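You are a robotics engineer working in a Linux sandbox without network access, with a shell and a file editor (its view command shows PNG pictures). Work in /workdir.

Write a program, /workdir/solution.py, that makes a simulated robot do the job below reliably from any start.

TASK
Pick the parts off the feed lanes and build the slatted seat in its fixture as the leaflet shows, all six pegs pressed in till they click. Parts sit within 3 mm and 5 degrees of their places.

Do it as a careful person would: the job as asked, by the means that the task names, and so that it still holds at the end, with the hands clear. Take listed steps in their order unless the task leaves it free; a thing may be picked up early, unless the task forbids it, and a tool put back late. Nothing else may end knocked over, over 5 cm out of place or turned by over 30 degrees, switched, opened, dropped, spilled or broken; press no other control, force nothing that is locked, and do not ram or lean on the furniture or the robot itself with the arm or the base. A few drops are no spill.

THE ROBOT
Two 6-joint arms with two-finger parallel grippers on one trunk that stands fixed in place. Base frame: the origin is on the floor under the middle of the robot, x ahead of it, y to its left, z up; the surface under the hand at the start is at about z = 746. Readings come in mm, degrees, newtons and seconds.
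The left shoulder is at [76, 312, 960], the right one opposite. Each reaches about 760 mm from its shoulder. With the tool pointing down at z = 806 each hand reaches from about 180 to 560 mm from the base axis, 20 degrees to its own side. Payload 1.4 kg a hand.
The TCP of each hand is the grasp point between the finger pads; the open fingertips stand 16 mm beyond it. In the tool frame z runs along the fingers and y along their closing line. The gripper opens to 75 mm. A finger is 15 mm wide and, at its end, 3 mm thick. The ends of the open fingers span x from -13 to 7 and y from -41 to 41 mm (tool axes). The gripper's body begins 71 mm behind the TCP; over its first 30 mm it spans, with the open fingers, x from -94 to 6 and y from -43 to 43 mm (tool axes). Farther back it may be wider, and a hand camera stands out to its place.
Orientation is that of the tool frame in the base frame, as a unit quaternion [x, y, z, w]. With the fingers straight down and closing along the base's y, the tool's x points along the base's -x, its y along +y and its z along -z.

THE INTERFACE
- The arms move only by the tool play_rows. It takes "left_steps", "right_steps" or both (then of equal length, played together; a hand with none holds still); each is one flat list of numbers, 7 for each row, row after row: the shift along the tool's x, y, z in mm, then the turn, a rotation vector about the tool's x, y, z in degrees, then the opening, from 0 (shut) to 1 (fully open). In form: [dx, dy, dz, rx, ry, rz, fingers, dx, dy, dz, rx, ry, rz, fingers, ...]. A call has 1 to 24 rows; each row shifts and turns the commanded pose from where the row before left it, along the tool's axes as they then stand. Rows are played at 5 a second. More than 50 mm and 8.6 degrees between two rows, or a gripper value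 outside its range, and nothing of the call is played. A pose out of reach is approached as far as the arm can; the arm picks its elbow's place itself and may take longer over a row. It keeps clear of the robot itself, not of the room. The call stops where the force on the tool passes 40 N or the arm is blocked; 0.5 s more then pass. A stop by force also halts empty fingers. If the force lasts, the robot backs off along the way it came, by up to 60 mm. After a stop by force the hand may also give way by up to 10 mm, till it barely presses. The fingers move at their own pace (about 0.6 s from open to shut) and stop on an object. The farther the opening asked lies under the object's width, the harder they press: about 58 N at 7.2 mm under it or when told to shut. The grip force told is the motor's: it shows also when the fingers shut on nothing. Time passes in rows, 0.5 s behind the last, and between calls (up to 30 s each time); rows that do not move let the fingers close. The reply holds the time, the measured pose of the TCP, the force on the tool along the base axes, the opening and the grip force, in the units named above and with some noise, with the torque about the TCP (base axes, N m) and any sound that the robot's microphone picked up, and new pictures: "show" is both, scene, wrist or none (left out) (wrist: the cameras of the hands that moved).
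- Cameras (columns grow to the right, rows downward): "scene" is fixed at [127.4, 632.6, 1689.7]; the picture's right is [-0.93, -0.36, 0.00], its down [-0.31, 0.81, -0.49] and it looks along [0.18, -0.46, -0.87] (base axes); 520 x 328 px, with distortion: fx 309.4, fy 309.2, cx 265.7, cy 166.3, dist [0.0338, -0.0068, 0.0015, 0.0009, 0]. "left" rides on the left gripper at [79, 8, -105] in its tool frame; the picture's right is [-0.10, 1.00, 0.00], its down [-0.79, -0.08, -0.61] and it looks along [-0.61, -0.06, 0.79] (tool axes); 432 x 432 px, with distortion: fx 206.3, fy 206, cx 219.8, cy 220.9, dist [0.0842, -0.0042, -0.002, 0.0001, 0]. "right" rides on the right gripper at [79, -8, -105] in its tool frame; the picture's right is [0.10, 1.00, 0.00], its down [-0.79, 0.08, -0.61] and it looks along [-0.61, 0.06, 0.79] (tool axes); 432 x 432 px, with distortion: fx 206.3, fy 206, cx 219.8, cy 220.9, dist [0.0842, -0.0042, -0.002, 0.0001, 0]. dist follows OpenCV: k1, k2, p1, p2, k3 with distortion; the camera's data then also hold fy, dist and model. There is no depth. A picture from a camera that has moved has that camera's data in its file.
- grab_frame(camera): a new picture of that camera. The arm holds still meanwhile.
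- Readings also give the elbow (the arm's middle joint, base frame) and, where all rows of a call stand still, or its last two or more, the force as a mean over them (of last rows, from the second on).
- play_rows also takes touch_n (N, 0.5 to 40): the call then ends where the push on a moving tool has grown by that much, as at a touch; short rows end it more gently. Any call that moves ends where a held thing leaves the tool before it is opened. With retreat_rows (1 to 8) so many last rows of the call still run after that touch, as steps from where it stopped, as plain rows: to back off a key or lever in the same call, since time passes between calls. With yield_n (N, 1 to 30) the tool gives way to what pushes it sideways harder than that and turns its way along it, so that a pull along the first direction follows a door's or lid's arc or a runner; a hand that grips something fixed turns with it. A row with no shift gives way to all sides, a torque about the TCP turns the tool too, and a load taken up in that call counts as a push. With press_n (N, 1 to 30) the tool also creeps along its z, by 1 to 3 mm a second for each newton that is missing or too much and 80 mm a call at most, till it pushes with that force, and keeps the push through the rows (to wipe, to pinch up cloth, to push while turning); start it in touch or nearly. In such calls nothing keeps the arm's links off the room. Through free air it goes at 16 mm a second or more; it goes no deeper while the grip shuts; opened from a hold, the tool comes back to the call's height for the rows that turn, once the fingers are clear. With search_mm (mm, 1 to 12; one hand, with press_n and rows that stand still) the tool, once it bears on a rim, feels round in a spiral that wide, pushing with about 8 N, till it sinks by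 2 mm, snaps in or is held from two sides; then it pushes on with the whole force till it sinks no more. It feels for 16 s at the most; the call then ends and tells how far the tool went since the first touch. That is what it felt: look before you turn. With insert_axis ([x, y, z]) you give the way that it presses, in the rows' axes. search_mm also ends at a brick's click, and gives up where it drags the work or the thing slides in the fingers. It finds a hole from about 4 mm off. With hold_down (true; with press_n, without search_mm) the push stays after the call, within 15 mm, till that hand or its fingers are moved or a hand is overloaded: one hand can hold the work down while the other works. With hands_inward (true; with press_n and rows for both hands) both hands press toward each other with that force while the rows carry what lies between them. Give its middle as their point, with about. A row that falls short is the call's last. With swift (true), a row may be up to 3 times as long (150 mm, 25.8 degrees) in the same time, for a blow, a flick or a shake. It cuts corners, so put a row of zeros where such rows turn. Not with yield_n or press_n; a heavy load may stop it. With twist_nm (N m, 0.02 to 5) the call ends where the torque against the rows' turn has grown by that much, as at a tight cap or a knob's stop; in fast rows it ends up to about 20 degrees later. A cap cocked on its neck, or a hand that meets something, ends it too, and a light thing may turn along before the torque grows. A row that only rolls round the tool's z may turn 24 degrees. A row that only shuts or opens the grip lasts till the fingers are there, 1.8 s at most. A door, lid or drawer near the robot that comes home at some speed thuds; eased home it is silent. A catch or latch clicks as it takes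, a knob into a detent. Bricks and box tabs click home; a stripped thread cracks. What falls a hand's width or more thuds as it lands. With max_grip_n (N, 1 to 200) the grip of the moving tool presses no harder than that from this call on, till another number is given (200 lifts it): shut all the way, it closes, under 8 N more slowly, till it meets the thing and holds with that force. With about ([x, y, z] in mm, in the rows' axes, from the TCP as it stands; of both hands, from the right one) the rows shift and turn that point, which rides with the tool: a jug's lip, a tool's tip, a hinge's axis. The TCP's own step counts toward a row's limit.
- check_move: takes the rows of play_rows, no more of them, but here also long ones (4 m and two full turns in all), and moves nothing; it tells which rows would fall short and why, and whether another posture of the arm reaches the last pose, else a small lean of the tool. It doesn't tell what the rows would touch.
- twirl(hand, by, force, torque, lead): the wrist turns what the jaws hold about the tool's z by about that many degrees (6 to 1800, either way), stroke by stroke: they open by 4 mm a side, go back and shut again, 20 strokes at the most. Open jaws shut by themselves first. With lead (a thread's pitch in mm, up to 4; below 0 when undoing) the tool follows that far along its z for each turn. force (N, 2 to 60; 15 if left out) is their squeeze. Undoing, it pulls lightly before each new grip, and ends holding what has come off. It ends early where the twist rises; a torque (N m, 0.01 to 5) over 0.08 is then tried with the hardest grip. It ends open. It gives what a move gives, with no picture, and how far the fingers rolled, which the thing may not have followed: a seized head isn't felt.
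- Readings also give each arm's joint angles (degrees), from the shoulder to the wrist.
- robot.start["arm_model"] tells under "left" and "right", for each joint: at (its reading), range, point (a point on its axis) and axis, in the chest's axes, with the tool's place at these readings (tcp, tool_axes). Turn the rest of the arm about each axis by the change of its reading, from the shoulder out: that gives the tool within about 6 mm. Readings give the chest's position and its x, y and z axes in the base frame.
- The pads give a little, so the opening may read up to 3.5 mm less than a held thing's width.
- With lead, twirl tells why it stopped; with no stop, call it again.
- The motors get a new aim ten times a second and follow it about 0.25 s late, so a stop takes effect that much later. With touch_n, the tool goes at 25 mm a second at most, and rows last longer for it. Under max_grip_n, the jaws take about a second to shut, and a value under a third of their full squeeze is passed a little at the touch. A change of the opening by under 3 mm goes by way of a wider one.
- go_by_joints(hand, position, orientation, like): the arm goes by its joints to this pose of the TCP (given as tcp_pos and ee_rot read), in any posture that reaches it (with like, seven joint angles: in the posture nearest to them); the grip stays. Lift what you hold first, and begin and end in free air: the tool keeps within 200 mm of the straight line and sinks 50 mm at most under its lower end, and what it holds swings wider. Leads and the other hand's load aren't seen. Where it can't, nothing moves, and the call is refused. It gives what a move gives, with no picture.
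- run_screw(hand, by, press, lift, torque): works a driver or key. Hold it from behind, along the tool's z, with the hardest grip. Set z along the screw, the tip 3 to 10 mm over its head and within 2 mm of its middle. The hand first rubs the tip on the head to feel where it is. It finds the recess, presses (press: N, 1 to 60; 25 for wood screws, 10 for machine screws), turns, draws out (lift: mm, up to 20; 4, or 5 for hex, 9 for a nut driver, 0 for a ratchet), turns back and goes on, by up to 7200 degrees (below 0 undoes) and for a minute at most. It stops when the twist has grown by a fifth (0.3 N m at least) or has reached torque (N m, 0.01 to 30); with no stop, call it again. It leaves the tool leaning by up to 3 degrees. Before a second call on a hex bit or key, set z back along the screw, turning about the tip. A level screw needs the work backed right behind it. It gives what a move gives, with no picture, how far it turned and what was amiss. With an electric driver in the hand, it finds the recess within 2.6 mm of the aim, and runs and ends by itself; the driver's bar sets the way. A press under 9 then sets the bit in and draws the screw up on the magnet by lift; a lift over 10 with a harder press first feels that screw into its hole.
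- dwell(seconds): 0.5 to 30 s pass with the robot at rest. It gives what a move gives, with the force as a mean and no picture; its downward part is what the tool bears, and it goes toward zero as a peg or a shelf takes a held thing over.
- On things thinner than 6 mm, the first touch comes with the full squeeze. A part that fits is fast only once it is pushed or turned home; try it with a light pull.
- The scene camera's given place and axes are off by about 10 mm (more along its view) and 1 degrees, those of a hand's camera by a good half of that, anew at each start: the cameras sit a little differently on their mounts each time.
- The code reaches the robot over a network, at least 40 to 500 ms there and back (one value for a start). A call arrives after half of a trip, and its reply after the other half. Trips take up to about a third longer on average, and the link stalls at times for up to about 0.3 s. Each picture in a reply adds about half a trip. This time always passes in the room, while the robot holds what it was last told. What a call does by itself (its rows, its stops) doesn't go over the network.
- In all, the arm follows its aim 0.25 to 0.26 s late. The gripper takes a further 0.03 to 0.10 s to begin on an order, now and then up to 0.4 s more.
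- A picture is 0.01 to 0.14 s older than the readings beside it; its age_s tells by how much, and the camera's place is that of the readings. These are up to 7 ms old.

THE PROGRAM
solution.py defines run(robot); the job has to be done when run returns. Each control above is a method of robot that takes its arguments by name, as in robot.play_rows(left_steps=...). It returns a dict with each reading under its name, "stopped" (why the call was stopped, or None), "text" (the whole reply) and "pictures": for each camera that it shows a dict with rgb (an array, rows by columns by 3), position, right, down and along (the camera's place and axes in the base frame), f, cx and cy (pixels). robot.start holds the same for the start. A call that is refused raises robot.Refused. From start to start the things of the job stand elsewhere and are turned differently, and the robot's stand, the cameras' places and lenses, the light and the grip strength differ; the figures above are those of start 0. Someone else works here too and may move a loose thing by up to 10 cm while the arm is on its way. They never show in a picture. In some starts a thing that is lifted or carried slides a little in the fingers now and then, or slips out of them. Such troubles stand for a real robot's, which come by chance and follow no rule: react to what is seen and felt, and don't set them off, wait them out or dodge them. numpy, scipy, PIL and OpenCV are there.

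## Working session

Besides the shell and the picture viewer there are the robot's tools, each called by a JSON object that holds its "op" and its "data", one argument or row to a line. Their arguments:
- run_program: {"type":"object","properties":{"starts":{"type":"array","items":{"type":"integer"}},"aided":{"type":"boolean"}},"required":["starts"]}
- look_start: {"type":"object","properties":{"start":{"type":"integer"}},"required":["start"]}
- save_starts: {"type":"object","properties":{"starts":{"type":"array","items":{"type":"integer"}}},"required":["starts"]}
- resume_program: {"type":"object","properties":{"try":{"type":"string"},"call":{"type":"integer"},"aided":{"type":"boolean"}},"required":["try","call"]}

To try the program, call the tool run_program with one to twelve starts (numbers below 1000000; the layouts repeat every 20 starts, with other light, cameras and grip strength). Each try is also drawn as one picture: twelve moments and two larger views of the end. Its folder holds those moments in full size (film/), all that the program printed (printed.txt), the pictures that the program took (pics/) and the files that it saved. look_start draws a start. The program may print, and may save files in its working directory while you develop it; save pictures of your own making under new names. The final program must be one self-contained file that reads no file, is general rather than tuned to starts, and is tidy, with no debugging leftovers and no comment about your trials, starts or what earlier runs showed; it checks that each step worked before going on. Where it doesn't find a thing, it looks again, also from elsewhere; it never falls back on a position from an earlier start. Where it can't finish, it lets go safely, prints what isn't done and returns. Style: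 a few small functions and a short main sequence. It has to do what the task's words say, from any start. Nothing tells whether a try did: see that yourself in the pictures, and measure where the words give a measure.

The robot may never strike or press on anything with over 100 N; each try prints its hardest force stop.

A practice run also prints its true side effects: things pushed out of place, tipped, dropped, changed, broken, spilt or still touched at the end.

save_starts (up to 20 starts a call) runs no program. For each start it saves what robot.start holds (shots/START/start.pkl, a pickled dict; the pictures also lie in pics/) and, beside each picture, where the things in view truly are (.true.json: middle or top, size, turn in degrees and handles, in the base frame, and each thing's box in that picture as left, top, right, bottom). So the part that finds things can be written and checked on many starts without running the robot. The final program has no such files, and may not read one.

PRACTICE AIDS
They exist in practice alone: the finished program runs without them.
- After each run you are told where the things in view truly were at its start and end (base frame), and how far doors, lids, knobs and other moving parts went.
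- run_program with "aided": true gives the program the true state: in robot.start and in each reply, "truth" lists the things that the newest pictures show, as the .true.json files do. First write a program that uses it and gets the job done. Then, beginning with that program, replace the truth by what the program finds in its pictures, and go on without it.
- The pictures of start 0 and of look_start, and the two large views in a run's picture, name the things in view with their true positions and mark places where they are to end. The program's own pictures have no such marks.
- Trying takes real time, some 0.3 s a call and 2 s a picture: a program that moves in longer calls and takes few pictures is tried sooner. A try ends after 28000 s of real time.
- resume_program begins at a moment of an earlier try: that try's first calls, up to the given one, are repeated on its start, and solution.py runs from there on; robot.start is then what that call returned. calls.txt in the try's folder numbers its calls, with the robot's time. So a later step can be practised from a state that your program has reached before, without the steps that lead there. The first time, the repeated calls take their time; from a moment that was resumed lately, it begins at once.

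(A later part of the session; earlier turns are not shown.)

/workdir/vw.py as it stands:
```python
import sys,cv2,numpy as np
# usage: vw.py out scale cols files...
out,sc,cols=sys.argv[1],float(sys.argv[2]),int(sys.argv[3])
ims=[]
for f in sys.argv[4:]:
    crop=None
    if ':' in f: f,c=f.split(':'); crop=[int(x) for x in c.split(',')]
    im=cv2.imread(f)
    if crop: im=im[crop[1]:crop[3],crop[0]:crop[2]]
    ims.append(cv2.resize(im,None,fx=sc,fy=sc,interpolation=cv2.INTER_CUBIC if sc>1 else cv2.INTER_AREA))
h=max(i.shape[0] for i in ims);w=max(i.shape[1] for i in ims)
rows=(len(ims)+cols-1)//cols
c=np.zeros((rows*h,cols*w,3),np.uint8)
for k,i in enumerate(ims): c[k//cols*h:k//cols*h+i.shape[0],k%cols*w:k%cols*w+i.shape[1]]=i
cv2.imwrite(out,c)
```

```bash
cd /workdir; cat src/g_pegs.py src/y_main.py src/z_debug.py; cat mk.sh; cat src/x_t30.txt
```

```text
# ---------------------------------------------------------------- pegs

def tip_grip(lean):
    """A grip with the very fingertips, which then clear the rail when the peg is home."""
    tool = DOWN @ pose(ry=-lean)
    lowest = apply(tool, [FINGER_TIP[0], FINGER_BACK[0]])[:, 2].min()
    return pose(-apply(tool, [np.clip(lean / 6, -4, 4), 0, 16])[0], 0, -0.5 - lowest) @ tool


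def peg_grip(lean, roll=0, aside=0, depth=9, along=0):
    return pose(z=-along) @ DOWN @ pose(ry=-lean) @ pose(rx=roll) @ pose(-aside, 0, -depth)


HEAD_GRIPS = grid((-45, -30, -10, 0, 10, 20, 30, 35, 40, 45, 50, 55, 60), (0, -15, 15, -30, 30), (0, -3, 3), (9, 12), [0])
GRIPS = np.vstack([HEAD_GRIPS, grid((-110, -90, -70, -55, -40, 70, 90, 110), (0, -15, 15), [0], (10, 13), (18, 28))])
GRIP_POSES, ON_SHAFT = np.array([peg_grip(*grip) for grip in GRIPS]), GRIPS[:, 4] > 0
GRIP_COSTS = (np.where(ON_SHAFT, 10, (GRIPS[:, 0] / 30) ** 2 + np.maximum(-GRIPS[:, 0], 0) / 6)
              + abs(GRIPS[:, 1:4] - [0, 0, 9]) @ [1 / 6, 1 / 4, 1 / 3])
TIP_LEANS = np.arange(-20, 51, 5)
TIP_GRIPS = np.array([tip_grip(lean) for lean in TIP_LEANS])
TURNS = np.array([pose(rz=turn) for turn in range(0, 360, 10)])
PEG_OPENING = 32
PEG_POINTS = grid([0], [0], (-40, -30, -20, -10, 0))


def pick_costs(cell, arm, peg):
    """What it costs to take the peg, for each turn about it and each grip."""
    tools = peg.pose @ TURNS[:, None] @ GRIP_POSES
    eyes = (raised(tools, 55) @ arm.mount)[..., :3, 3]
    unseen = hidden(np.vstack([STAND.boxes, FIXTURE.boxes]), peg.pose[:3, 3], eyes.reshape(-1, 3)).reshape(eyes.shape[:2])
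    return awkwardness(arm, tools, PEG_OPENING, cell.things(peg)) + 2 * unseen + GRIP_COSTS + cell.doubt(len(TURNS), 1)


def next_peg(cell):
    """Share out the loose pegs to the free holes. Returns the easiest of those jobs: cost, arm, peg, tool pose, hole."""
    pegs, holes = cell.all("peg"), cell.free_slots("peg")
    seated = [hole @ TURNS[:, None] @ GRIP_POSES for hole in holes]
    to_seat = [[(strain(arm, tools, PEG_OPENING).min(0) + 100 * ON_SHAFT) for tools in seated] for arm in cell.arms]
    costs = np.array([[pick_costs(cell, arm, peg) + np.array(seat)[:, None] for arm, seat in zip(cell.arms, to_seat)]
                      for peg in pegs]).swapaxes(1, 2)
    least = costs.min((2, 3, 4))
    peg, hole = min(zip(*linear_sum_assignment(least)), key=lambda job: least[job])
    arm, turn, grip = cheapest(costs[peg, hole])
    print("plan", least[linear_sum_assignment(least)], cell.arms[arm].name, twist(pegs[peg].pose), holes[hole][:2, 3], turn * 10, GRIPS[grip]) #D
    return least[peg, hole], cell.arms[arm], pegs[peg], TURNS[turn] @ GRIP_POSES[grip], holes[hole]


def above(tool, height):
    """The tool's pose on its way up, with no shift along the fingers' closing line."""
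    return pose(*height * unit([0, 0, 1] - tool[:3, 1] * tool[2, 1])) @ tool


def close_on_peg(cell, arm, peg, grip, cov):
    """Come down on the peg, looking twice on the way, and shut the fingers on it."""
    make_way(cell, arm)
    arm.fingers = PEG_OPENING / 75
    if norm(twist(inv(arm.tool()) @ raised(peg.pose @ grip, 45))) > 30:
        travel(arm, peg.pose @ grip)
    for height in (55, 24):
        arm.settle(arm.within_reach(raised(peg.pose @ grip, height)), 2.5)
        peg.cov = cov if height > 50 else peg.cov + cov / 4
        view = cell.look(arm, (5, 4, 3, 2, 1.5, 1))
        print("peg at", twist(peg.pose), merit(peg)) #D
        if peg in cell.loose and (peg.samples > 25 and peg.support < 0.4 or head_missing(view, peg, cell.things(peg))):
            cell.forget(peg)
            raise Failed("a peg is no longer where it was seen")
    arm.settle(above(peg.pose @ grip, 18), 1.5)
    arm.move(above(peg.pose @ grip, 8), speed=5)
    arm.settle(peg.pose @ grip, 0.8, most=5)
    arm.grip(0)
    print("opening", arm.opening) #D
    if not 5 < arm.opening < 23:
        cell.forget(peg)
        raise Failed("the fingers missed a peg")


def pick_peg(cell, arm, peg, grip):
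    close_on_peg(cell, arm, peg, grip, PEG_SPREAD)
    held = inv(arm.tool()) @ peg.pose
    held[1, 3] = 0
    lift(cell, arm, peg, held, (1, 0.5, 1, 3, 3, 1))
    print("in hand", twist(arm.held() @ grip), merit(arm.load)) #D


def true_hole(cell, slot):
    """The slot of a peg, moved to where the hole in the uppermost part is seen to be."""
    holes = [apply(part.pose, [x, 0, 0]) for part in cell.placed if part.kind != "peg" for x in part.shape.holes]
    top = max((hole for hole in holes if norm(hole[:2] - slot[:2, 3]) < 10), key=lambda hole: hole[2])
    return pose(*top[:2], slot[2, 3])


def start_peg(cell, arm, slot):
    """Bring the held peg over its hole, feel it in as far as the fingers allow, and let go of it."""
    for attempt in range(3):
        costs = awkwardness(arm, arm.holding(raised(slot, 10) @ TURNS), 26, cell.things())
        turn = TURNS[(costs + attempt * cell.doubt(len(TURNS))).argmin()]
        at = lambda height: arm.holding(raised(true_hole(cell, slot), height) @ turn)
        believed = lambda: twist(inv(true_hole(cell, slot) @ turn) @ arm.carried()) #D
        travel(arm, at(70))
        for height in (70, 48):
            arm.settle(arm.within_reach(at(height)), 2)
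            check_load(cell, arm)
        arm.settle(at(40), 0.7)
        print("hover", costs.min(), believed(), twist(arm.held())) #D
        _save(cell, "over hole") #D
        arm.heard = ""
        arm.play([], wait=2, free=False, press_n=15, search_mm=6, insert_axis=(-arm.tool()[2, :3]).tolist())
        clicked = "snap" in arm.heard
        height = (arm.carried() - slot)[2, 3]
        print("felt", believed(), arm.force, clicked) #D
        if clicked or (check_load(cell, arm) - slot)[2, 3] < 22 and height < 22:
            release(arm, cell.placed, 45).clicked = clicked
            return
        print("! peg not in", believed()) #D
        arm.move(raised(arm.tool(), 50 - height), speed=6)
    raise Failed("a peg does not go into its hole")


def press_peg(cell, peg):
    """Take the peg's head with the fingertips, and press till it clicks."""
    slot = true_hole(cell, min(SLOTS["peg"], key=lambda slot: norm(slot - peg.pose)))
    for newtons in (22, 30, 30):
        peg.pose = pose(*slot[:2, 3], peg.pose[2, 3])
        tools = peg.pose @ TURNS[:, None] @ TIP_GRIPS
        costs = [awkwardness(arm, tools, PEG_OPENING, cell.things(peg)) + (TIP_LEANS / 30) ** 2 + cell.doubt(len(TURNS), 1)
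                 + norm((tools - arm.tool()) * [1, 1, 1, 0.01], axis=(2, 3)) for arm in cell.arms]
        arm, turn, lean = cheapest(np.array(costs))
        print("press", np.min(costs), arm, turn * 10, TIP_LEANS[lean]) #D
        arm = cell.arms[arm]
        close_on_peg(cell, arm, peg, TURNS[turn] @ TIP_GRIPS[lean], spread(0.3, 0.3, 2, 0.5, 0.5, 0.01))
        held, arm.heard = inv(arm.tool()) @ peg.pose, ""
        if arm.play([raised(arm.reading, -depth) for depth in range(5, 111, 5)], touch_n=newtons):
            arm.relax()
        peg.pose, clicked = arm.tool() @ held, "snap" in arm.heard
        print("pressed", twist(inv(slot) @ peg.pose), arm.force, clicked) #D
        back_off(arm, 45)
        peg.pose, peg.cov = pose(*slot[:2, 3], max(peg.pose[2, 3], slot[2, 3])), spread(0.3, 0.3, 2, 0.5, 0.5, 0.01)
        cell.look(arm)
        print("peg seen", twist(inv(slot) @ peg.pose), merit(peg)) #D
        if clicked or newtons > 25 and (peg.pose - slot)[2, 3] < 0.7:
            peg.clicked = True
            return
        print("! no click") #D
    raise Failed("a peg does not click")


def resting_places(cell):
    """Free places for a peg, each with a cost: upright on the table, or else lying in the middle of the fixture."""
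    spots = [pose(x, y, TABLE + 40) for x, y in grid((178, 230, 260), range(-300, 401, 35))]
    spots += [pose(x, y, z + 9, rz=turn) @ pose(ry=-84) for x, y, z, turn in grid((-58, 0, 58), (-30, 30), (0, 18), (90, 180, 270))]
    spots = np.array([spot for spot in spots if room(apply(raised(spot, 15), PEG_POINTS), cell.things()).min() > 11
                      and -1 < room(apply(spot, PEG_POINTS), cell.things())[0] < 6 and apart(spot, cell.all("peg"), 60)])
    later = spots[:, None] @ np.concatenate([TURNS[::3] @ peg_grip(lean, depth=12) for lean in (10, 35, 60)])
    costs = np.min([awkwardness(arm, later, PEG_OPENING, cell.things()) for arm in cell.arms], axis=(0, 2))
    return spots, costs + 10 * (spots[:, 2, 2] < 0.9)


def put_down_peg(cell, arm):
    """Put the held peg where its head can be taken with ease."""
    spots, costs = resting_places(cell)
    goals = spots[:, None] @ TURNS
    costs = costs[:, None] + awkwardness(arm, arm.holding(goals), PEG_OPENING, cell.things())
    goal = goals[cheapest(costs + norm((goals - arm.tool())[..., :2, 3], axis=-1) / 200 + cell.doubt(len(spots), 1))]
    print("put down", costs.min(), twist(goal)) #D
    travel(arm, arm.holding(goal))
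    arm.settle(arm.within_reach(arm.holding(raised(goal, 30))), 2)
    check_load(cell, arm)
    arm.settle(arm.holding(raised(goal, 8)), 1.5)
    arm.move(arm.holding(raised(goal, -4)), speed=2)
    release(arm, [], 45)


def move_peg(cell, peg):
    """Take a peg that is in the way, or lies so that it cannot be brought into a hole, to a better place."""
    costs = np.array([pick_costs(cell, arm, peg) for arm in cell.arms])
    arm, turn, grip = cheapest(costs)
    print("move peg", costs.min(), arm, turn * 10, GRIPS[grip]) #D
    if costs.min() > 2 * TOO_AWKWARD:
        raise Failed("a peg lies where the hands cannot take it")
    pick_peg(cell, cell.arms[arm], peg, TURNS[turn] @ GRIP_POSES[grip])
    put_down_peg(cell, cell.arms[arm])
    take_stock(cell)


def fit_peg(cell):
    cost, arm, peg, grip, slot = next_peg(cell)
    if cost > TOO_AWKWARD and peg.pose[2, 2] < 0.9:
        return move_peg(cell, peg)
    if cost > 2 * TOO_AWKWARD:
        raise Failed("a peg stands where the hands cannot take it")
    pick_peg(cell, arm, peg, grip)
    _trouble(cell, arm, slot) #D
    start_peg(cell, arm, slot)


# ---------------------------------------------------------------- the job

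def in_the_way(cell):
    """The loose pegs that lie where the seat is to be."""
    return [peg for peg in cell.all("peg") if (abs(apply(peg.pose, PEG_POINTS)[:, :2]) < 149).all(1).any()]


def next_step(cell):
    """Do the next thing that the leaflet asks for."""
    if cell.unclicked():
        return press_peg(cell, cell.unclicked()[0])
    kind = next(kind for kind in SLOTS if cell.free_slots(kind))
    _save(cell, kind) #D
    if not cell.all(kind):
        raise Failed(f"no {kind} was found")
    if kind == "peg":
        return fit_peg(cell)
    if in_the_way(cell):
        return move_peg(cell, in_the_way(cell)[0])
    return fit_part(cell, kind)


def let_go(cell, arm):
    """Put down what the arm holds, and take the open hand clear."""
    if arm.load:
        (put_down_peg if arm.load.kind == "peg" else put_down_part)(cell, arm)
    elif not arm.fingers:
        arm.grip(max(arm.opening + 10, PEG_OPENING))
    park(arm)


def left_to_do(cell):
    places = [f"place a {kind}" for kind in SLOTS for _ in cell.free_slots(kind)]
    return places + ["click a peg home"] * (len(cell.free_slots("peg")) + len(cell.unclicked()))


def assemble(cell):
    """Build the seat step by step. At first and after a setback, free the hands and look for whatever is missing."""
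    under_way = False
    while left_to_do(cell) and cell.setbacks < 9:
        before = len(left_to_do(cell))
        try:
            if not under_way:
                for arm in cell.arms:
                    let_go(cell, arm)
                take_stock(cell)
            next_step(cell)
            under_way = True
        except Failed as failure:
            print(f"Setback: {failure}.")
            _save(cell, "setback") #D
            under_way = False
        cell.setbacks = 0 if len(left_to_do(cell)) < before else cell.setbacks + 1


def withdraw(cell, arm):
    """Take the hand clear at the end, with its fingers open."""
    try:
        let_go(cell, arm)
    except (Failed, cell.robot.Refused):
        arm.load = None
        arm.grip(75)
        arm.move(arm.within_reach(raised(arm.tool(), 80)))


def run(robot):
    cell = Cell(robot)
    try:
        for arm in cell.arms:
            make_way(cell, arm)
            calibrate(cell, arm)
        assemble(cell)
    except (Failed, robot.Refused) as failure:
        print(f"Stopped: {failure}.")
    for arm in cell.arms:
        withdraw(cell, arm)
    undone = ", ".join(left_to_do(cell))
    print(f"Not done: {undone}." if undone else "Done: the seat is built and all pegs are home.")


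import pickle as _pk, traceback as _tb
_LOG = []
import time as _tm
_T0 = _tm.time()
import builtins as _bi
_TXT = open('trace.txt', 'w')
def print(*a, **k):
    _bi.print(*a, file=_TXT, flush=True)
    if str(a[0]).startswith(('RESULT', 'Traceback', 'Not', 'Done', 'Setback', 'Stopped')): _bi.print(*a)
_N = [0]
np.set_printoptions(suppress=True, linewidth=200, precision=2)
def _draw(view, things, sc=2):
    im = cv2.resize(view.rgb[..., ::-1].astype('u1'), None, fx=sc, fy=sc, interpolation=cv2.INTER_CUBIC)
    for th in things:
        keep = th.support, th.samples
        m = match(view, th, things, 1)
        th.support, th.samples = keep
        if m:
            for p, z, w in zip(view.project(apply(view.seen_from(th), m[0])), m[1], m[3]):
                cv2.circle(im, tuple((((p + .5) * sc - .5) * 16).astype(int)), 14, (0, 200, 0) if w > 0 and norm(p - z) < .9 else (0, 0, 255), -1, cv2.LINE_AA, 4)
    return im
_look = Cell.look
def _look2(self, arm, *a, **k):
    view = _look(self, arm, *a, **k)
    _N[0] += 1
    ths = self.things() + [arm.load] * bool(arm.load)
    print(f"  look{_N[0]} {arm.name} t={arm.reply['t']} rt={_tm.time() - _T0:.0f} cpu={_tm.process_time():.0f} c={_C[0]} innov", twist(inv(arm.calibration.guess) @ view.pose).round(1), ' '.join(f"{t.kind[:2]}{'*' if t.held else ''}{t.support:.2f}/{t.samples}" for t in ths if t.samples > 5))
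    cv2.imwrite(f'look{_N[0]:03d}.jpg', _draw(view, ths))
    _LOG.append(dict(n=_N[0], arm=arm.name, joints=arm.calibration.joints, opening=arm.opening, pose=view.pose, cov=view.cov, call=_C[0], png=cv2.imencode('.png', view.rgb.astype('u1'))[1], mount=arm.mount, lens=view.lens, dist=view.dist, guess=arm.calibration.guess,
                     things=[(t.kind, t.pose, t.held, t.support) for t in ths], truth=getattr(self.robot, 'truth', None)))
    return view
Cell.look = _look2
_C = [0]
class _Spy:
    def __init__(s, robot): s._r = robot; s.start = robot.start; s.Refused = robot.Refused; s.truth = robot.start.get('truth')
    def __getattr__(s, n):
        def f(**k):
            r = getattr(s._r, n)(**k); _C[0] += 1
            if r.get('truth'): s.truth = r['truth']
            extra = [l for l in r['text'].split('\n') if n != 'grab_frame' and not l.startswith(('t:', 'left_', 'right_', 'chest', 'left joints', 'right joints', 'pictures', 'stops so far'))]
            if extra: print(f'  [call {_C[0]} t={r.get("t")}]', ' | '.join(extra))
            return r
        return f
_run = run
def run(robot):
    try:
        globals().get('_main', _run)(_Spy(robot))
    except _Stop:
        print('RESULT time limit')
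    except Exception:
        print(_tb.format_exc())
    _pk.dump(_LOG, open('log.pkl', 'wb'))


def _thing_out(t):
    return t and dict(kind=t.kind, pose=t.pose, cov=t.cov, held=t.held, support=t.support, samples=t.samples, clicked=t.clicked)
def _thing_in(d):
    if not d: return None
    t = Thing(d['kind'], {**SHAPES, 'fixture': FIXTURE, 'peg': PEG, 'stand': STAND, 'leaflet': globals().get('LEAFLET')}[d['kind']], d['pose'], d['cov'], d['held'])
    t.support, t.samples, t.clicked = d['support'], d['samples'], d.get('clicked', False)
    return t
def _save(cell, tag):
    st = dict(call=_C[0], tag=tag, arms=[dict(name=a.name, told_mount=a.told_mount, fingers=a.fingers, aim=a.aim, lag=a.lag, load=_thing_out(a.load), cal=dict(a.calibration.__dict__)) for a in cell.arms],
              lists={k: [_thing_out(t) for t in v] for k, v in cell.__dict__.items() if isinstance(v, list) and k not in ('arms', 'rests')}, rests=cell.rests)
    _pk.dump(st, open(f'state{_C[0]:04d}.pkl', 'wb'))
    print(f'== checkpoint {_C[0]} {tag} rt={_tm.time() - _T0:.0f}')
    if tag in SLOTS and _tm.time() - _T0 > _LIMIT: raise _Stop()
def _restore(robot, st):
    _init = Arm.__init__
    def init(self, robot, name):
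        d = [a for a in st['arms'] if a['name'] == name][0]
        self.robot, self.name, self.side = robot, name, 1 if name == 'left' else -1
        self.load, self.fingers, self.heard, self.lag = _thing_in(d['load']), d['fingers'], '', d['lag']
        self.read(robot.start); self.told_mount = d['told_mount']
        self.aim = d['aim'] if d['aim'] is not None else self.reading @ self.lag
        self.calibration = Calibration(self.side, d['cal']['mount']); self.calibration.__dict__.update(d['cal'])
    Arm.__init__ = init
    cell = Cell(robot)
    Arm.__init__ = _init
    for k, v in st['lists'].items(): setattr(cell, k, [_thing_in(t) for t in v])
    cell.rests = st.get('rests', [])
    _C[0] = st['call']
    return cell


class _Stop(Exception): pass
_LIMIT, _DROPS, _SEARCH = 1e9, {}, False
_LAY = np.array([[258, 474, 966, 318, -101, 967], [355, 230, 967, 290, -415, 965], [233, 493, 1013, 317, -102, 967], [245, 482, 1016, 318, -99, 967], [283, 177, 1006, 260, -80, 996], [352, 308, 967, 297, -401, 963], [255, 472, 966, 308, -128, 967], [337, 204, 967, 309, -123, 994], [301, 256, 991, 291, -417, 966], [275, 448, 966, 250, -478, 965], [289, 165, 1020, 304, -139, 967], [230, 494, 988, 288, -425, 1005], [250, 476, 966, 272, -447, 1012], [244, 483, 965, 315, -109, 967], [275, 450, 1010, 300, -148, 967], [294, 157, 1013, 315, -110, 967], [317, 237, 967, 259, -82, 1015], [326, 220, 967, 278, -442, 965], [320, 93, 967, 334, -210, 967], [297, 152, 967, 271, -450, 1012]])
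def _layout(cell):
    s = cell.robot.start
    return int(norm(_LAY - [*s['left_tcp_pos'], *s['right_tcp_pos']], axis=1).argmin())
def _true(cell, part):
    o = np.array([10 * round(-cell.arms[0].calibration.base[0, 3] / 50 + 0.4) * 5 - 20, 50, 750])
    T = [t for t in cell.robot.truth or [] if 'centre' in t and t.get('size', [0])[0] > 250 and t['size'][1] < 50]
    if not T: return ''
    t = min(T, key=lambda t: norm(t['centre'] - o - part.pose[:3, 3]))
    return f"true {t['centre'] - o} yaw {t.get('yaw')} tilt {t.get('tilt')}"
_TRIED = set()
def _variant(cell):
    n = len(cell.placed)
    first = n not in _TRIED; _TRIED.add(n)
    return _SEARCH and first and (n + _layout(cell)) % 3 == 0
def _search(arm, slot):
    for k in range(3):
        arm.play([], wait=2, free=False, press_n=12, search_mm=4, insert_axis=(-arm.tool()[2, :3]).tolist())
        print('searched', seat_miss(arm, slot), f'rt={_tm.time() - _T0:.0f}')
        if seat_miss(arm, slot)[2] < 2: break
_DROPPED = set()
def _trouble(cell, arm, slot):
    n = len(cell.placed) + 1
    share = _DROPS.get((_layout(cell), n))
    if share is None or n in _DROPPED: return
    _DROPPED.add(n)
    here = arm.tool()
    arm.move(arm.within_reach(raised(here, max(CARRY - here[2, 3], 0))))
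    goal = arm.holding(slot)
    if arm.load.kind == 'peg': goal = arm.holding(slot @ TURNS)[awkwardness(arm, arm.holding(raised(slot, 10) @ TURNS), 26, cell.things()).argmin()]
    change = solve_joints(arm.side, arm.reading_for(arm.within_reach(raised(goal, CARRY - goal[2, 3])))) - arm.joints
    path = [link_frames(arm.side, arm.joints + change * s)[-1] for s in np.linspace(0, 1, 21)[1:]]
    k = int(share * 20)
    arm.play(path[:k])
    kind, arm.load, arm.fingers = arm.load.kind, None, 1.0
    arm.play(path[k:k + 3], wait=2)
    arm.grip(0)
    raise Failed(f'practice drop of the {kind}')
cd /workdir/src; cat [a-y]_*.py > ../lib.py
if [ "$1" = final ]; then grep -v '#D$' ../lib.py > ../solution.py; else cat ../lib.py z_debug.py ${1:-} > ../solution.py; fi
python3 -m py_compile ../solution.py

_LIMIT, _SEARCH = 2700, True
_DROPS = {(2, 1): .6, (2, 6): .9, (3, 3): .3, (3, 8): .5, (4, 4): .85, (5, 7): .4, (7, 5): .5, (12, 6): .1, (12, 9): .9, (14, 2): .95}
```

```bash
cd /workdir; ls runs | tail -30; for s in 116; do echo == $s; grep -n "checkpoint" runs/030_start$s/trace.txt | tail -8; done; awk '/checkpoint .* peg/{f=1} f' runs/030_start116/trace.txt | cut -c1-260 | head -120
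```

```text
027_start29
027_start30
027_start33
027_start38
028_start40
028_start44
028_start47
028_start48
028_start51
028_start52
028_start53
028_start55
028_start56
028_start57
028_start58
028_start59
029_start40
029_start44
030_start101
030_start102
030_start103
030_start104
030_start105
030_start107
030_start110
030_start112
030_start114
030_start116
030_start117
030_start119
== 116
350:== checkpoint 401 peg rt=1997
372:== checkpoint 433 over hole rt=2094
391:== checkpoint 453 peg rt=2501
413:== checkpoint 478 over hole rt=2573
427:== checkpoint 493 over hole rt=2985
441:== checkpoint 514 over hole rt=3059
448:== checkpoint 517 setback rt=3104
468:== checkpoint 555 peg rt=3193
== checkpoint 352 peg rt=1647
plan [1.06 4.43 0.17 1.42 0.17 0.1 ] left [213.26 204.67  28.37   0.15  -0.45   0.  ] [-116.   90.] 50 [0. 0. 0. 9. 0.]
    settled 1 [ 0.78  0.68  0.22 -0.03  0.44  0.35]
  look76 left t=652.6 rt=1689 cpu=113 c=356 innov [ 0.9  2.4 -1.3 -0.2  0.   0.1] st0.86/101 le0.96/105 pe0.77/68
peg at [213.74 205.13  28.49   1.72  -0.64   0.01] 0.5963974854932302
    settled 1 [ 0.11  0.99  2.21 -0.38 -0.27  0.15]
  look77 left t=654.4 rt=1691 cpu=113 c=358 innov [-0.2  0.8 -1.2  0.   0.   0. ] fi0.80/10 st0.88/80 le0.96/105 pe0.87/77
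peg at [213.77 204.48  28.35   1.87  -0.92   0.  ] 0.6871154889603073
    settled 4 [ 0.2   0.53 -0.27  0.07 -0.02 -0.01]
    settled 2 [-0.13 -0.36  0.3  -0.07  0.03 -0.01]
opening 16.5
  refind peg [-0.86 -0.93 -9.07  9.58 -7.37  0.1 ] 0.6 0.33 
  look78 left t=665.8 rt=1704 cpu=113 c=369 innov [-0.8  0.4 -0.9  0.1 -0.2  0.1] fi1.00/6 st0.79/117 le0.96/105 pe*0.83/53
in hand [-0.53 -0.2  -0.49 -0.94 -1.27 -0.01] 0.6013147235881016
    settled 2 [-1.07  1.28  0.19 -0.19 -0.02 -0.53]
  refind peg [-0.12 -0.23  0.51 -0.46 -0.11  0.01] 0.65 0.65 
  look79 left t=674.6 rt=1717 cpu=114 c=374 innov [ 0.6 -0.4  0.9 -0.1 -0.  -0.1] fi0.61/193 st1.00/33 pa0.72/90 pa0.67/87 br1.00/98 br0.89/43 si0.95/51 si0.87/109 cr0.74/177 le0.96/105 pe*0.89/54
    settled 1 [ 0.02  0.26 -0.46  0.11  0.25  0.16]
  refind peg [ 0.83  1.09 -1.58 -7.72  7.19 -0.15] 0.61 0.66 
  look80 left t=676.7 rt=1721 cpu=115 c=376 innov [ 0.1  0.2  0.3 -0.  -0.  -0.1] fi0.49/162 st1.00/31 pa0.82/85 pa0.34/81 br1.00/93 br0.98/24 si0.85/49 si0.88/87 cr0.68/162 le0.96/105 pe*0.83/54
    settled 1 [-0.19  0.05  0.36  0.14  0.05  0.18]
hover 0.5968614424644285 [-0.09 -0.15 40.36  0.13  0.08  0.18] [ -0.57  -0.13   8.13 -75.81 162.62  -1.38]
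== checkpoint 377 over hole rt=1727
  [call 378 t=682.9] the left tool went since the first touch: [0.0, 0.1, -7.7] | stopped in row 2 (left hand): it sank and bears again, or is held from two sides; the commanded pose is now the measured one
felt [ 1.29  0.83 10.4   0.21  0.02  0.07] [ 0.2  0.4 -0.3] False
  refind peg [-2.19 -2.47  3.91 11.63 -9.61  0.16] 0.25 0.21 
  look81 left t=682.9 rt=1840 cpu=115 c=379 innov [ 0.2  0.7  0.3  0.1 -0.   0.1] fi0.49/119 st0.95/31 pa1.00/32 pa0.11/80 br0.75/74 si0.06/22 si0.94/37 cr0.56/125 le0.96/105 pe*0.53/18
press 0.4017390926164063 1 0 0
    settled 1 [ 0.85 -0.64  0.71 -0.29 -0.22  0.26]
  look82 left t=689.0 rt=1875 cpu=116 c=384 innov [ 0.4  0.1  0.5  0.  -0.  -0.1] fi0.62/190 st0.98/32 pa0.72/91 pa0.64/84 pa0.84/14 br1.00/97 br0.92/44 si0.99/102 si0.86/113 cr0.89/166 pe0.83/43 le0.96/105
peg at [-115.1    89.43   57.81    0.01   -0.01   -0.  ] 0.5671524279032811
    settled 2 [-0.13  0.43  0.69  0.1  -0.11  0.01]
  look83 left t=691.7 rt=1879 cpu=116 c=387 innov [-0.   0.1 -0.   0.1 -0.1  0. ] fi0.41/144 st1.00/32 pa0.70/78 pa0.19/80 br0.98/84 br0.98/21 si0.97/85 si0.81/84 cr0.94/155 pe0.80/43 le0.96/105
peg at [-115.08   89.3    57.7     0.01   -0.02   -0.  ] 0.5435469599292123
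    settled 4 [-0.64 -1.02 -1.96  0.42  0.05 -0.08]
    settled 3 [-1.01 -0.43 -0.58 -0.03 -0.28  0.04]
opening 16.3
  [call 397 t=704.1] heard: snap | stopped in row 8 (left hand): the force on the tool changed by as much as was asked; the commanded pose now lies on the row's line, as far along as the tool got
pressed [-0.44 -1.22 -0.67  0.11  0.67 -0.46] [ 1.4 -0.2  2.3] True
  look84 left t=707.9 rt=1997 cpu=117 c=401 innov [ 0.1  0.2  0.1 -0.  -0.  -0. ] fi0.41/152 st1.00/31 pa0.76/75 pa0.30/81 br0.98/86 br0.97/23 si0.96/68 si0.83/87 cr0.93/154 pe0.91/32 le0.96/105
peg seen [-0.02 -0.04 -0.52  0.   -0.   -0.  ] 0.5603667855323484
== checkpoint 401 peg rt=1997
plan [1.06 4.43 0.17 1.42 0.17] right [ 205.82 -283.96   30.02   -2.     -1.27    0.  ] [-116.  -90.] 10 [10.  0.  0.  9.  0.]
    settled 3 [-0.37 -1.05 -0.26  0.03 -0.26  0.07]
  look85 right t=733.0 rt=2035 cpu=129 c=408 innov [-0.1  1.8 -1.7 -0.3  0.   0.2] fi0.41/19 st0.91/98 le0.96/105 pe0.84/41 pe0.90/40 pe0.74/65 pe0.92/35
peg at [ 205.48 -285.69   29.74   -1.72   -1.19    0.  ] 0.5842501447596988
    settled 3 [ 0.25 -0.52 -0.79 -0.02 -0.07  0.41]
  look86 right t=736.6 rt=2039 cpu=129 c=412 innov [ 0.3  0.  -0.3 -0.1  0.1  0. ] st0.96/73 le0.96/105 pe0.89/31 pe1.00/19
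peg at [ 205.25 -286.17   29.32   -1.55   -1.38    0.01] 0.48717948717948717
    settled 1 [ 0.74  1.    0.67 -0.12  0.07  0.21]
    settled 7 [-1.27  0.02 -1.88  0.01 -0.37  0.1 ]
opening 16.7
  refind peg [ 0.11  0.28  0.3   2.56 -2.46  0.37] 0.68 0.67 
  look87 right t=749.9 rt=2057 cpu=130 c=425 innov [-0.   1.1 -0.9 -0.  -0.1  0.1] fi0.40/32 st0.95/110 pa1.00/10 le0.96/105 pe0.88/61 pe0.84/71 pe0.79/70 pe*0.91/59
in hand [-1.21 -0.09 -1.56 -2.13 -2.73  0.27] 0.6769606078635066
    settled 2 [ 0.2  -0.99  0.99  0.35  0.32 -0.01]
  refind peg [ 2.54  0.38 -2.45 -0.1   0.79 -0.01] 0.65 0.67 
  look88 right t=757.4 rt=2073 cpu=130 c=430 innov [-0.6 -1.1  1.   0.  -0.1 -0. ] fi0.61/120 st0.92/18 pa0.71/99 pa0.04/75 pa0.92/36 br0.97/73 br0.92/78 si0.89/106 si0.66/23 cr0.87/111 cr0.59/138 le0.96/105 pe*0.87/59
    settled 1 [-0.62  0.46 -0.51 -0.2   0.4   0.06]
  refind peg [-1.96 -0.47  2.88 -2.33 14.64 -0.56] 0.64 0.58 
  look89 right t=759.1 rt=2077 cpu=131 c=432 innov [-0.3 -0.5 -0.1  0.  -0.  -0.1] fi0.56/97 st0.86/20 pa0.98/72 pa0.00/72 pa0.90/34 br0.95/71 br0.95/67 si0.94/93 si0.04/21 cr0.84/84 cr0.57/129 le0.96/105 pe*0.85/59
    settled 1 [-0.14 -0.02  0.06 -0.1  -0.04  0.01]
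hover 1.801117852110328 [-0.15 -0.02 40.04 -0.11  0.02 -0.  ] [  -1.63    0.21    7.34   15.21 -172.22    1.88]
== checkpoint 433 over hole rt=2094
  [call 434 t=765.5] the right tool went since the first touch: [-0.1, 0.4, -6.8] | stopped in row 2 (right hand): it sank and bears again, or is held from two sides; the commanded pose is now the measured one
felt [-0.59  0.66 13.24  0.47 -0.24  0.36] [ 0.1  0.8 -0.7] False
  refind peg [ -1.13  -0.21   0.38   2.41 -14.79   0.44] 0.35 0.37 
  look90 right t=765.5 rt=2278 cpu=132 c=435 innov [-0.1  0.5  1.  -0.1 -0.3  0.1] fi0.27/74 st1.00/22 pa1.00/65 pa0.00/66 br0.94/35 br0.95/41 si0.93/57 si0.31/23 cr0.79/46 cr0.39/110 le0.96/105 pe*0.60/28
press 0.4187630217059319 0 340 5
    settled 1 [-0.03  0.21  1.31 -0.02  0.3  -0.01]
  look91 right t=772.0 rt=2339 cpu=132 c=440 innov [ 0.2 -1.2 -0.1 -0.1  0.1 -0.2] fi0.67/176 st0.92/15 pa0.78/123 pa0.17/80 pa0.91/45 br0.96/79 br0.98/85 si0.83/129 si0.91/39 cr0.75/115 cr0.95/139 pe0.87/10 pe0.80/48 le0.96/105 pe0.76/16
peg at [-115.28  -90.3    59.81    0.01   -0.      0.  ] 0.5624560581204594
    settled 2 [ 0.45 -0.11  0.28  0.08  0.04 -0.05]
  look92 right t=774.9 rt=2343 cpu=133 c=443 innov [-0.2 -0.4  0.4 -0.  -0.1 -0. ] fi0.56/115 st0.93/19 pa0.92/75 pa0.02/74 pa0.80/29 br0.91/75 br0.95/71 si0.96/101 si0.87/35 cr0.79/81 cr0.60/126 pe0.78/51 le0.96/105
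peg at [-115.25  -90.25   59.7     0.06   -0.01    0.  ] 0.5630399349086781
    settled 1 [ 0.45 -0.18  0.6   0.1  -0.   -0.07]
    settled 2 [-0.71  0.58 -0.42 -0.21  0.07  0.06]
opening 16.3
  [call 449 t=784.2] heard: snap | stopped in row 10 (right hand): the force on the tool changed by as much as was asked; the commanded pose now lies on the row's line, as far along as the tool got
pressed [0.12 0.18 0.17 0.31 0.18 0.14] [0.2 2.2 0.1] True
  look93 right t=788.0 rt=2501 cpu=134 c=453 innov [ 0.7  0.8  0.8 -0.  -0.2  0.2] fi0.57/112 st1.00/20 pa0.94/76 pa0.00/74 pa0.89/31 br0.95/74 br0.95/72 si0.94/101 si0.88/35 cr0.83/81 cr0.61/123 pe0.94/47 le0.96/105
peg seen [-0.06 -0.28 -0.28  0.01  0.   -0.  ] 0.6627993840806182
== checkpoint 453 peg rt=2501
plan [1.06 4.42 0.17 1.41] left [158.14  -5.02  28.36   0.01   0.19   0.01] [ 0. 90.] 350 [10.  0.  0.  9.  0.]
    settled 2 [-0.66 -0.65 -1.96  0.16 -0.18 -0.02]
  look94 left t=811.5 rt=2530 cpu=144 c=459 innov [ 1.5 -1.   0.8 -0.   0.   0. ] fi0.88/49 st0.98/113 pa0.58/73 br0.76/37 si0.82/30 si0.96/38 cr0.95/177 le0.96/105 pe0.60/71 pe0.56/76 pe0.83/57
peg at [159.27  -5.21  28.55   0.21   0.68   0.01] 0.44584124910947515
    settled 2 [ 0.12  0.11 -0.36  0.1  -0.22 -0.09]
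  look95 left t=813.9 rt=2533 cpu=145 c=462 innov [ 0.2  0.3  0.  -0.  -0.1  0. ] fi0.84/35 st0.99/95 pa0.44/67 br0.76/34 si0.72/26 si0.82/32 cr0.93/162 le0.96/105 pe0.79/39 pe0.80/64 pe0.81/54
peg at [158.52  -5.06  28.07   0.22   1.03   0.01] 0.6083570671839958
    settled 1 [ 0.88  0.64  0.75 -0.15 -0.2  -0.04]
    settled 2 [ 0.79 -0.36  0.22 -0.22  0.16  0.08]
opening 16.7
  refind peg [  0.78  -0.1   -7.85  -1.85 -11.51   0.09] 0.69 0.55 
  look96 left t=822.8 rt=2543 cpu=145 c=470 innov [-0.5 -0.8 -0.2 -0.  -0.1  0.1] fi0.89/66 st0.98/120 pa0.67/73 br0.81/43 si0.96/31 si0.94/45 cr0.95/190 le0.96/105 pe0.89/61 pe0.73/85 pe0.95/19 pe*0.92/59
in hand [ 0.56 -0.05  0.09 -1.01 -2.65  0.09] 0.6907154966773783
    settled 1 [-0.33  0.94  0.75  0.18 -0.1  -0.15]
  refind peg [-8.79  1.75  7.82 -1.32 -6.42  0.09] 0.44 0.57 JUMP
  look97 left t=830.2 rt=2554 cpu=146 c=474 innov [-0.7 -0.6  0.2 -0.1 -0.1  0.1] fi0.82/128 st1.00/87 pa0.75/144 pa0.89/9 pa0.50/60 br0.82/67 br0.92/129 si1.00/89 si0.84/108 cr0.76/106 cr1.00/6 pe1.00/8 le0.96/105 pe*0.77/53
    settled 1 [-0.34 -0.66  0.28 -0.25  0.54  0.03]
  refind peg [ 3.41 -0.66 -7.21  2.31 12.36 -0.19] 0.56 0.37 
  look98 left t=832.1 rt=2559 cpu=146 c=476 innov [-0.1  0.2  0.2 -0.1 -0.   0.1] fi0.90/121 st1.00/46 pa0.78/143 pa0.90/30 pa0.57/56 br0.77/98 br0.82/125 si0.88/74 si0.68/87 cr0.72/51 cr0.96/37 le0.96/105 pe*0.77/53
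    settled 2 [ 0.57 -0.09  0.91  0.02 -0.08 -0.18]
hover 0.6652119829938802 [ 0.58  0.02 40.92  0.04  0.07 -0.18] [   7.84    0.18    0.34  -15.72 -178.76    1.47]
== checkpoint 478 over hole rt=2573
  [call 479 t=844.2] the left tool went since the first touch: [-0.4, 0.5, -5.4] | stopped in row 2 (left hand): it sank and bears again, or is held from two sides; the commanded pose is now the measured one
felt [-2.37  0.04 27.6  -0.17 -0.39 -0.29] [-0.7  0.6  0.6] False
  refind peg [ -3.52   0.58  -8.89  -2.62 -14.86   0.2 ] 0.47 0.24 
  look99 left t=844.2 rt=2928 cpu=147 c=480 innov [ 0.6  0.2 -0.3  0.1  0.  -0.1] fi1.00/82 st0.96/36 pa0.74/130 pa0.96/24 pa0.85/32 br0.79/91 br0.82/107 si0.96/72 si0.96/63 cr0.62/30 cr0.92/37 le0.96/105 pe*0.71/40
! peg not in [-2.27  1.18 27.58 -0.47 -0.28 -0.13]
    settled 3 [ 1.46  0.24 -0.21 -0.26  0.6   0.79]
  refind peg [ 0.51 -0.01 -0.82 -1.56 -4.02 -0.03] 0.53 0.63 
  look100 left t=852.2 rt=2973 cpu=148 c=487 innov [0.  0.  0.4 0.1 0.  0.1] fi0.87/129 st0.57/43 pa0.69/129 pa0.65/73 br0.60/83 br0.82/134 si0.29/85 si0.60/91 cr0.22/133 cr0.96/23 le0.96/105 pe0.65/74 pe*0.73/54
    settled 3 [ 1.07  0.6   0.96 -0.27  0.17  0.15]
  refind peg [ 6.37 -1.32 -7.17  1.73  9.24  0.04] 0.62 0.69 
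  look101 left t=855.9 rt=2981 cpu=148 c=491 innov [ 0.6  0.2  0.2 -0.1  0.  -0.1] fi0.82/110 st0.79/27 pa0.77/126 pa0.54/63 br0.69/77 br0.93/130 si0.41/75 si0.96/77 cr0.41/121 cr0.00/18 le0.96/105 pe0.78/23 pe*0.85/54
    settled 2 [ 0.61  0.16  0.62 -0.07  0.03 -0.08]
hover 21.94576986769436 [ 0.57 -0.25 40.62 -0.07 -0.01 -0.08] [   7.32    0.27    1.16  -15.69 -178.81    0.5 ]
== checkpoint 493 over hole rt=2985
  [call 494 t=867.0] the left tool went since the first touch: [-0.3, 0.1, -5.3] | stopped in row 2 (left hand): it sank and bears again, or is held from two sides; the commanded pose is now the measured one
```

```bash
cd /workdir; R=runs/030_start116; python3 vw.py v/a.png 0.8 3 $R/look096.jpg $R/look097.jpg $R/look098.jpg $R/look099.jpg $R/look100.jpg $R/look101.jpg; awk '/checkpoint 493/{f=1} f' $R/trace.txt | cut -c1-260 | head -50
```

```text
== checkpoint 493 over hole rt=2985
  [call 494 t=867.0] the left tool went since the first touch: [-0.3, 0.1, -5.3] | stopped in row 2 (left hand): it sank and bears again, or is held from two sides; the commanded pose is now the measured one
felt [ 0.31  0.6  34.69  0.   -1.05 -0.77] [ 0.5 -0.1  1. ] False
  refind peg [ -5.69   1.15   6.78  -2.48 -11.04  -0.05] 0.49 0.52 
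  look102 left t=867.0 rt=3011 cpu=149 c=495 innov [ 0.4 -0.2  0.3 -0.  -0.1 -0.1] fi0.85/102 st0.94/13 pa0.77/126 pa0.87/33 br1.00/43 br0.89/122 si0.45/60 si0.82/50 cr0.54/89 cr0.47/15 le0.96/105 pe*0.69/48
! peg not in [ 0.54  0.54 34.06 -0.22 -1.11 -0.71]
    settled 2 [ 0.55  0.83 -0.41 -0.07 -0.08 -0.04]
  refind peg [-4.75  1.05  5.64 -1.   -3.62 -0.09] 0.62 0.58 
  look103 left t=877.8 rt=3032 cpu=149 c=501 innov [-1.  -0.7 -1.3 -0.3 -0.   0.2] fi0.59/119 st0.69/32 pa0.73/22 pa0.38/38 pa0.82/74 br0.60/53 br0.77/61 si0.31/143 si0.60/61 cr0.37/199 cr0.10/73 pe0.20/42 le0.96/105 pe*0.85/53
    settled 2 [ 0.22 -1.11  2.22 -0.04 -0.07  0.07]
  refind peg [ 2.52 -0.37 -9.15 -1.3  -2.78 -0.06] 0.56 0.51 
  look104 left t=880.4 rt=3037 cpu=150 c=504 innov [-0.2 -0.6 -0.2  0.1 -0.1 -0. ] fi0.67/87 st0.79/18 pa0.70/20 pa0.50/33 pa0.83/72 br0.45/55 br0.74/53 si0.27/138 si0.23/40 cr0.23/185 cr0.07/70 pe0.11/38 le0.96/105 pe*0.77/53
    settled 9 [ 0.5  -4.72  5.25  1.09 -0.17 -0.17]
hover 16.474158531500205 [ 1.31  4.5  45.38  1.1  -0.02 -0.17] [   6.86    0.26    1.58  -15.71 -179.12   -0.23]
== checkpoint 514 over hole rt=3059
  [call 515 t=907.4] the left tool went since the first touch: [-2.5, -1.4, -0.1]
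felt [ 3.25  0.74 46.85  2.78 -0.04 -0.42] [ 1.4 -2.3  8.5] False
  refind peg [ 3.52 -0.61 -4.99 -0.68  1.55 -0.01] 0.56 0.58 
  look105 left t=907.4 rt=3100 cpu=150 c=516 innov [ 1.4  0.2  0.4 -0.1  0.1  0.4] fi0.37/94 st0.59/30 pa0.27/22 pa0.28/33 pa0.04/72 br0.26/62 br0.00/53 si0.17/142 si0.66/47 cr0.64/177 cr0.07/73 pe0.31/38 le0.96/105 pe0.33/6 pe*0.77/54
! peg not in [ 4.89  1.92 46.07  2.87 -0.06 -0.62]
Setback: a peg does not go into its hole.
== checkpoint 517 setback rt=3104
put down 0.121429797661639 [ 178.   50.   30.   -0.   -0. -120.]
    settled 2 [-0.61  0.62 -0.95 -0.04  0.13 -0.04]
  refind peg [ 5.76 -1.2  -5.92 -0.22  5.18  0.18] 0.46 0.64 JUMP
  look106 left t=916.9 rt=3114 cpu=151 c=522 innov [ 0.1  1.1  0.8  0.1 -0.2 -0.2] fi0.90/111 st0.87/92 pa0.67/49 pa0.07/9 pa0.75/40 br0.39/25 br0.58/35 si0.15/74 cr0.15/80 cr0.57/23 pe0.34/30 le0.96/105 pe0.56/80 pe0.69/68 pe0.69/88 pe*0.86/57
    settled 1 [ 0.99 -0.06 -0.85 -0.32 -0.48  0.25]
  look107 right t=933.8 rt=3126 cpu=152 c=532 innov [ 0.  -0.3 -0.4 -0.3  0.1  0.2] fi0.81/237 st0.97/140 pa0.88/120 pa0.96/29 pa0.71/78 br0.81/65 br0.67/120 si0.22/59 si0.15/145 cr0.34/195 cr0.65/37 pe0.25/49 le0.96/105 pe0.92/61 pe0.90/94 pe0.69/53
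  look108 right t=936.6 rt=3129 cpu=152 c=534 innov [ 0.1  0.  -0.5 -0.1 -0.1  0.1] fi0.62/242 st0.96/120 pa0.82/133 pa0.78/89 pa0.62/70 br0.85/102 br0.64/132 si0.17/114 si0.20/145 cr0.29/191 cr0.32/55 pe0.21/48 le0.96/105 pe0.94/74 pe0.89/94 pe0.77/39
  look109 right t=939.9 rt=3132 cpu=153 c=536 innov [-0.   0.5  0.3 -0.  -0.1 -0.1] fi0.86/228 st0.97/118 pa0.77/134 pa0.79/96 pa0.62/71 br0.65/130 br0.74/127 si0.20/142 si0.27/51 cr0.38/112 cr0.34/64 pe0.12/36 pe0.05/22 le0.96/105 pe0.98/86
  look110 right t=944.4 rt=3136 cpu=153 c=538 innov [ 1.7  0.4 -1.4 -0.2  0.3  0.2] fi0.86/44 st0.98/139 pa0.85/50 si0.18/8 si0.03/21 cr0.27/135 le0.96/105 pe0.92/87 pe0.86/82 pe0.86/57
  look111 right t=947.5 rt=3138 cpu=153 c=540 innov [ 0.7  1.3  0.  -0.2  0.1  0.2] fi0.71/41 st0.96/110 pa0.73/16 cr0.39/17 le0.96/105 pe0.95/65 pe0.88/84 pe0.88/64
  look112 right t=953.7 rt=3144 cpu=154 c=542 innov [ 0.2 -1.  -1.6  0.4 -0.1 -0. ] fi0.99/23 st0.65/45 le0.96/105
  look113 left t=961.2 rt=3152 cpu=154 c=545 innov [-0.6 -0.7 -0.5 -0.   0.  -0.3] fi0.88/143 st0.83/66 pa0.78/24 pa0.62/28 br0.50/38 si0.43/42 cr0.35/72 le0.96/105 pe0.88/73 pe0.60/39
  look114 left t=964.0 rt=3157 cpu=154 c=547 innov [ 0.6  0.4  0.1 -0.   0.1 -0.1] fi0.79/160 st0.93/99 pa0.76/79 pa0.71/31 pa0.60/72 br0.63/57 br0.77/100 si0.26/133 cr0.18/133 cr0.32/42 pe0.20/29 le0.96/105 pe0.91/77
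  look115 left t=967.2 rt=3160 cpu=155 c=549 innov [-0.8  0.1  1.  -0.   0.1 -0.1] fi0.81/197 st0.94/115 pa0.75/147 pa0.77/84 pa0.57/55 br0.79/136 br0.82/132 si0.24/107 si0.12/132 cr0.26/118 cr0.09/96 pe0.04/33 pe0.76/24 le0.96/105
  look116 left t=970.8 rt=3164 cpu=156 c=551 innov [-0.6 -0.1 -0.2 -0.1 -0.2  0.1] fi0.87/44 st0.97/136 pa0.00/6 si0.00/12 si0.26/7 cr0.36/104 le0.96/105 pe0.91/86 pe0.83/88 pe0.84/60
  look117 left t=973.9 rt=3167 cpu=156 c=553 innov [-0.4  0.5 -0.5 -0.1 -0.1 -0. ] fi0.41/42 st0.94/115 pa0.97/14 cr0.25/15 le0.96/105 pe0.97/89 pe0.94/18
  look118 left t=980.2 rt=3172 cpu=156 c=555 innov [-0.4  0.4  0.1  0.1 -0.1  0. ] fi1.00/16 st0.92/34 le0.96/105
peg 0.77 [179.93  48.36  29.45   1.61  -1.78  -0.  ]
stock [0, 0, 0, 0, 0]
== checkpoint 555 peg rt=3193
RESULT time limit
```

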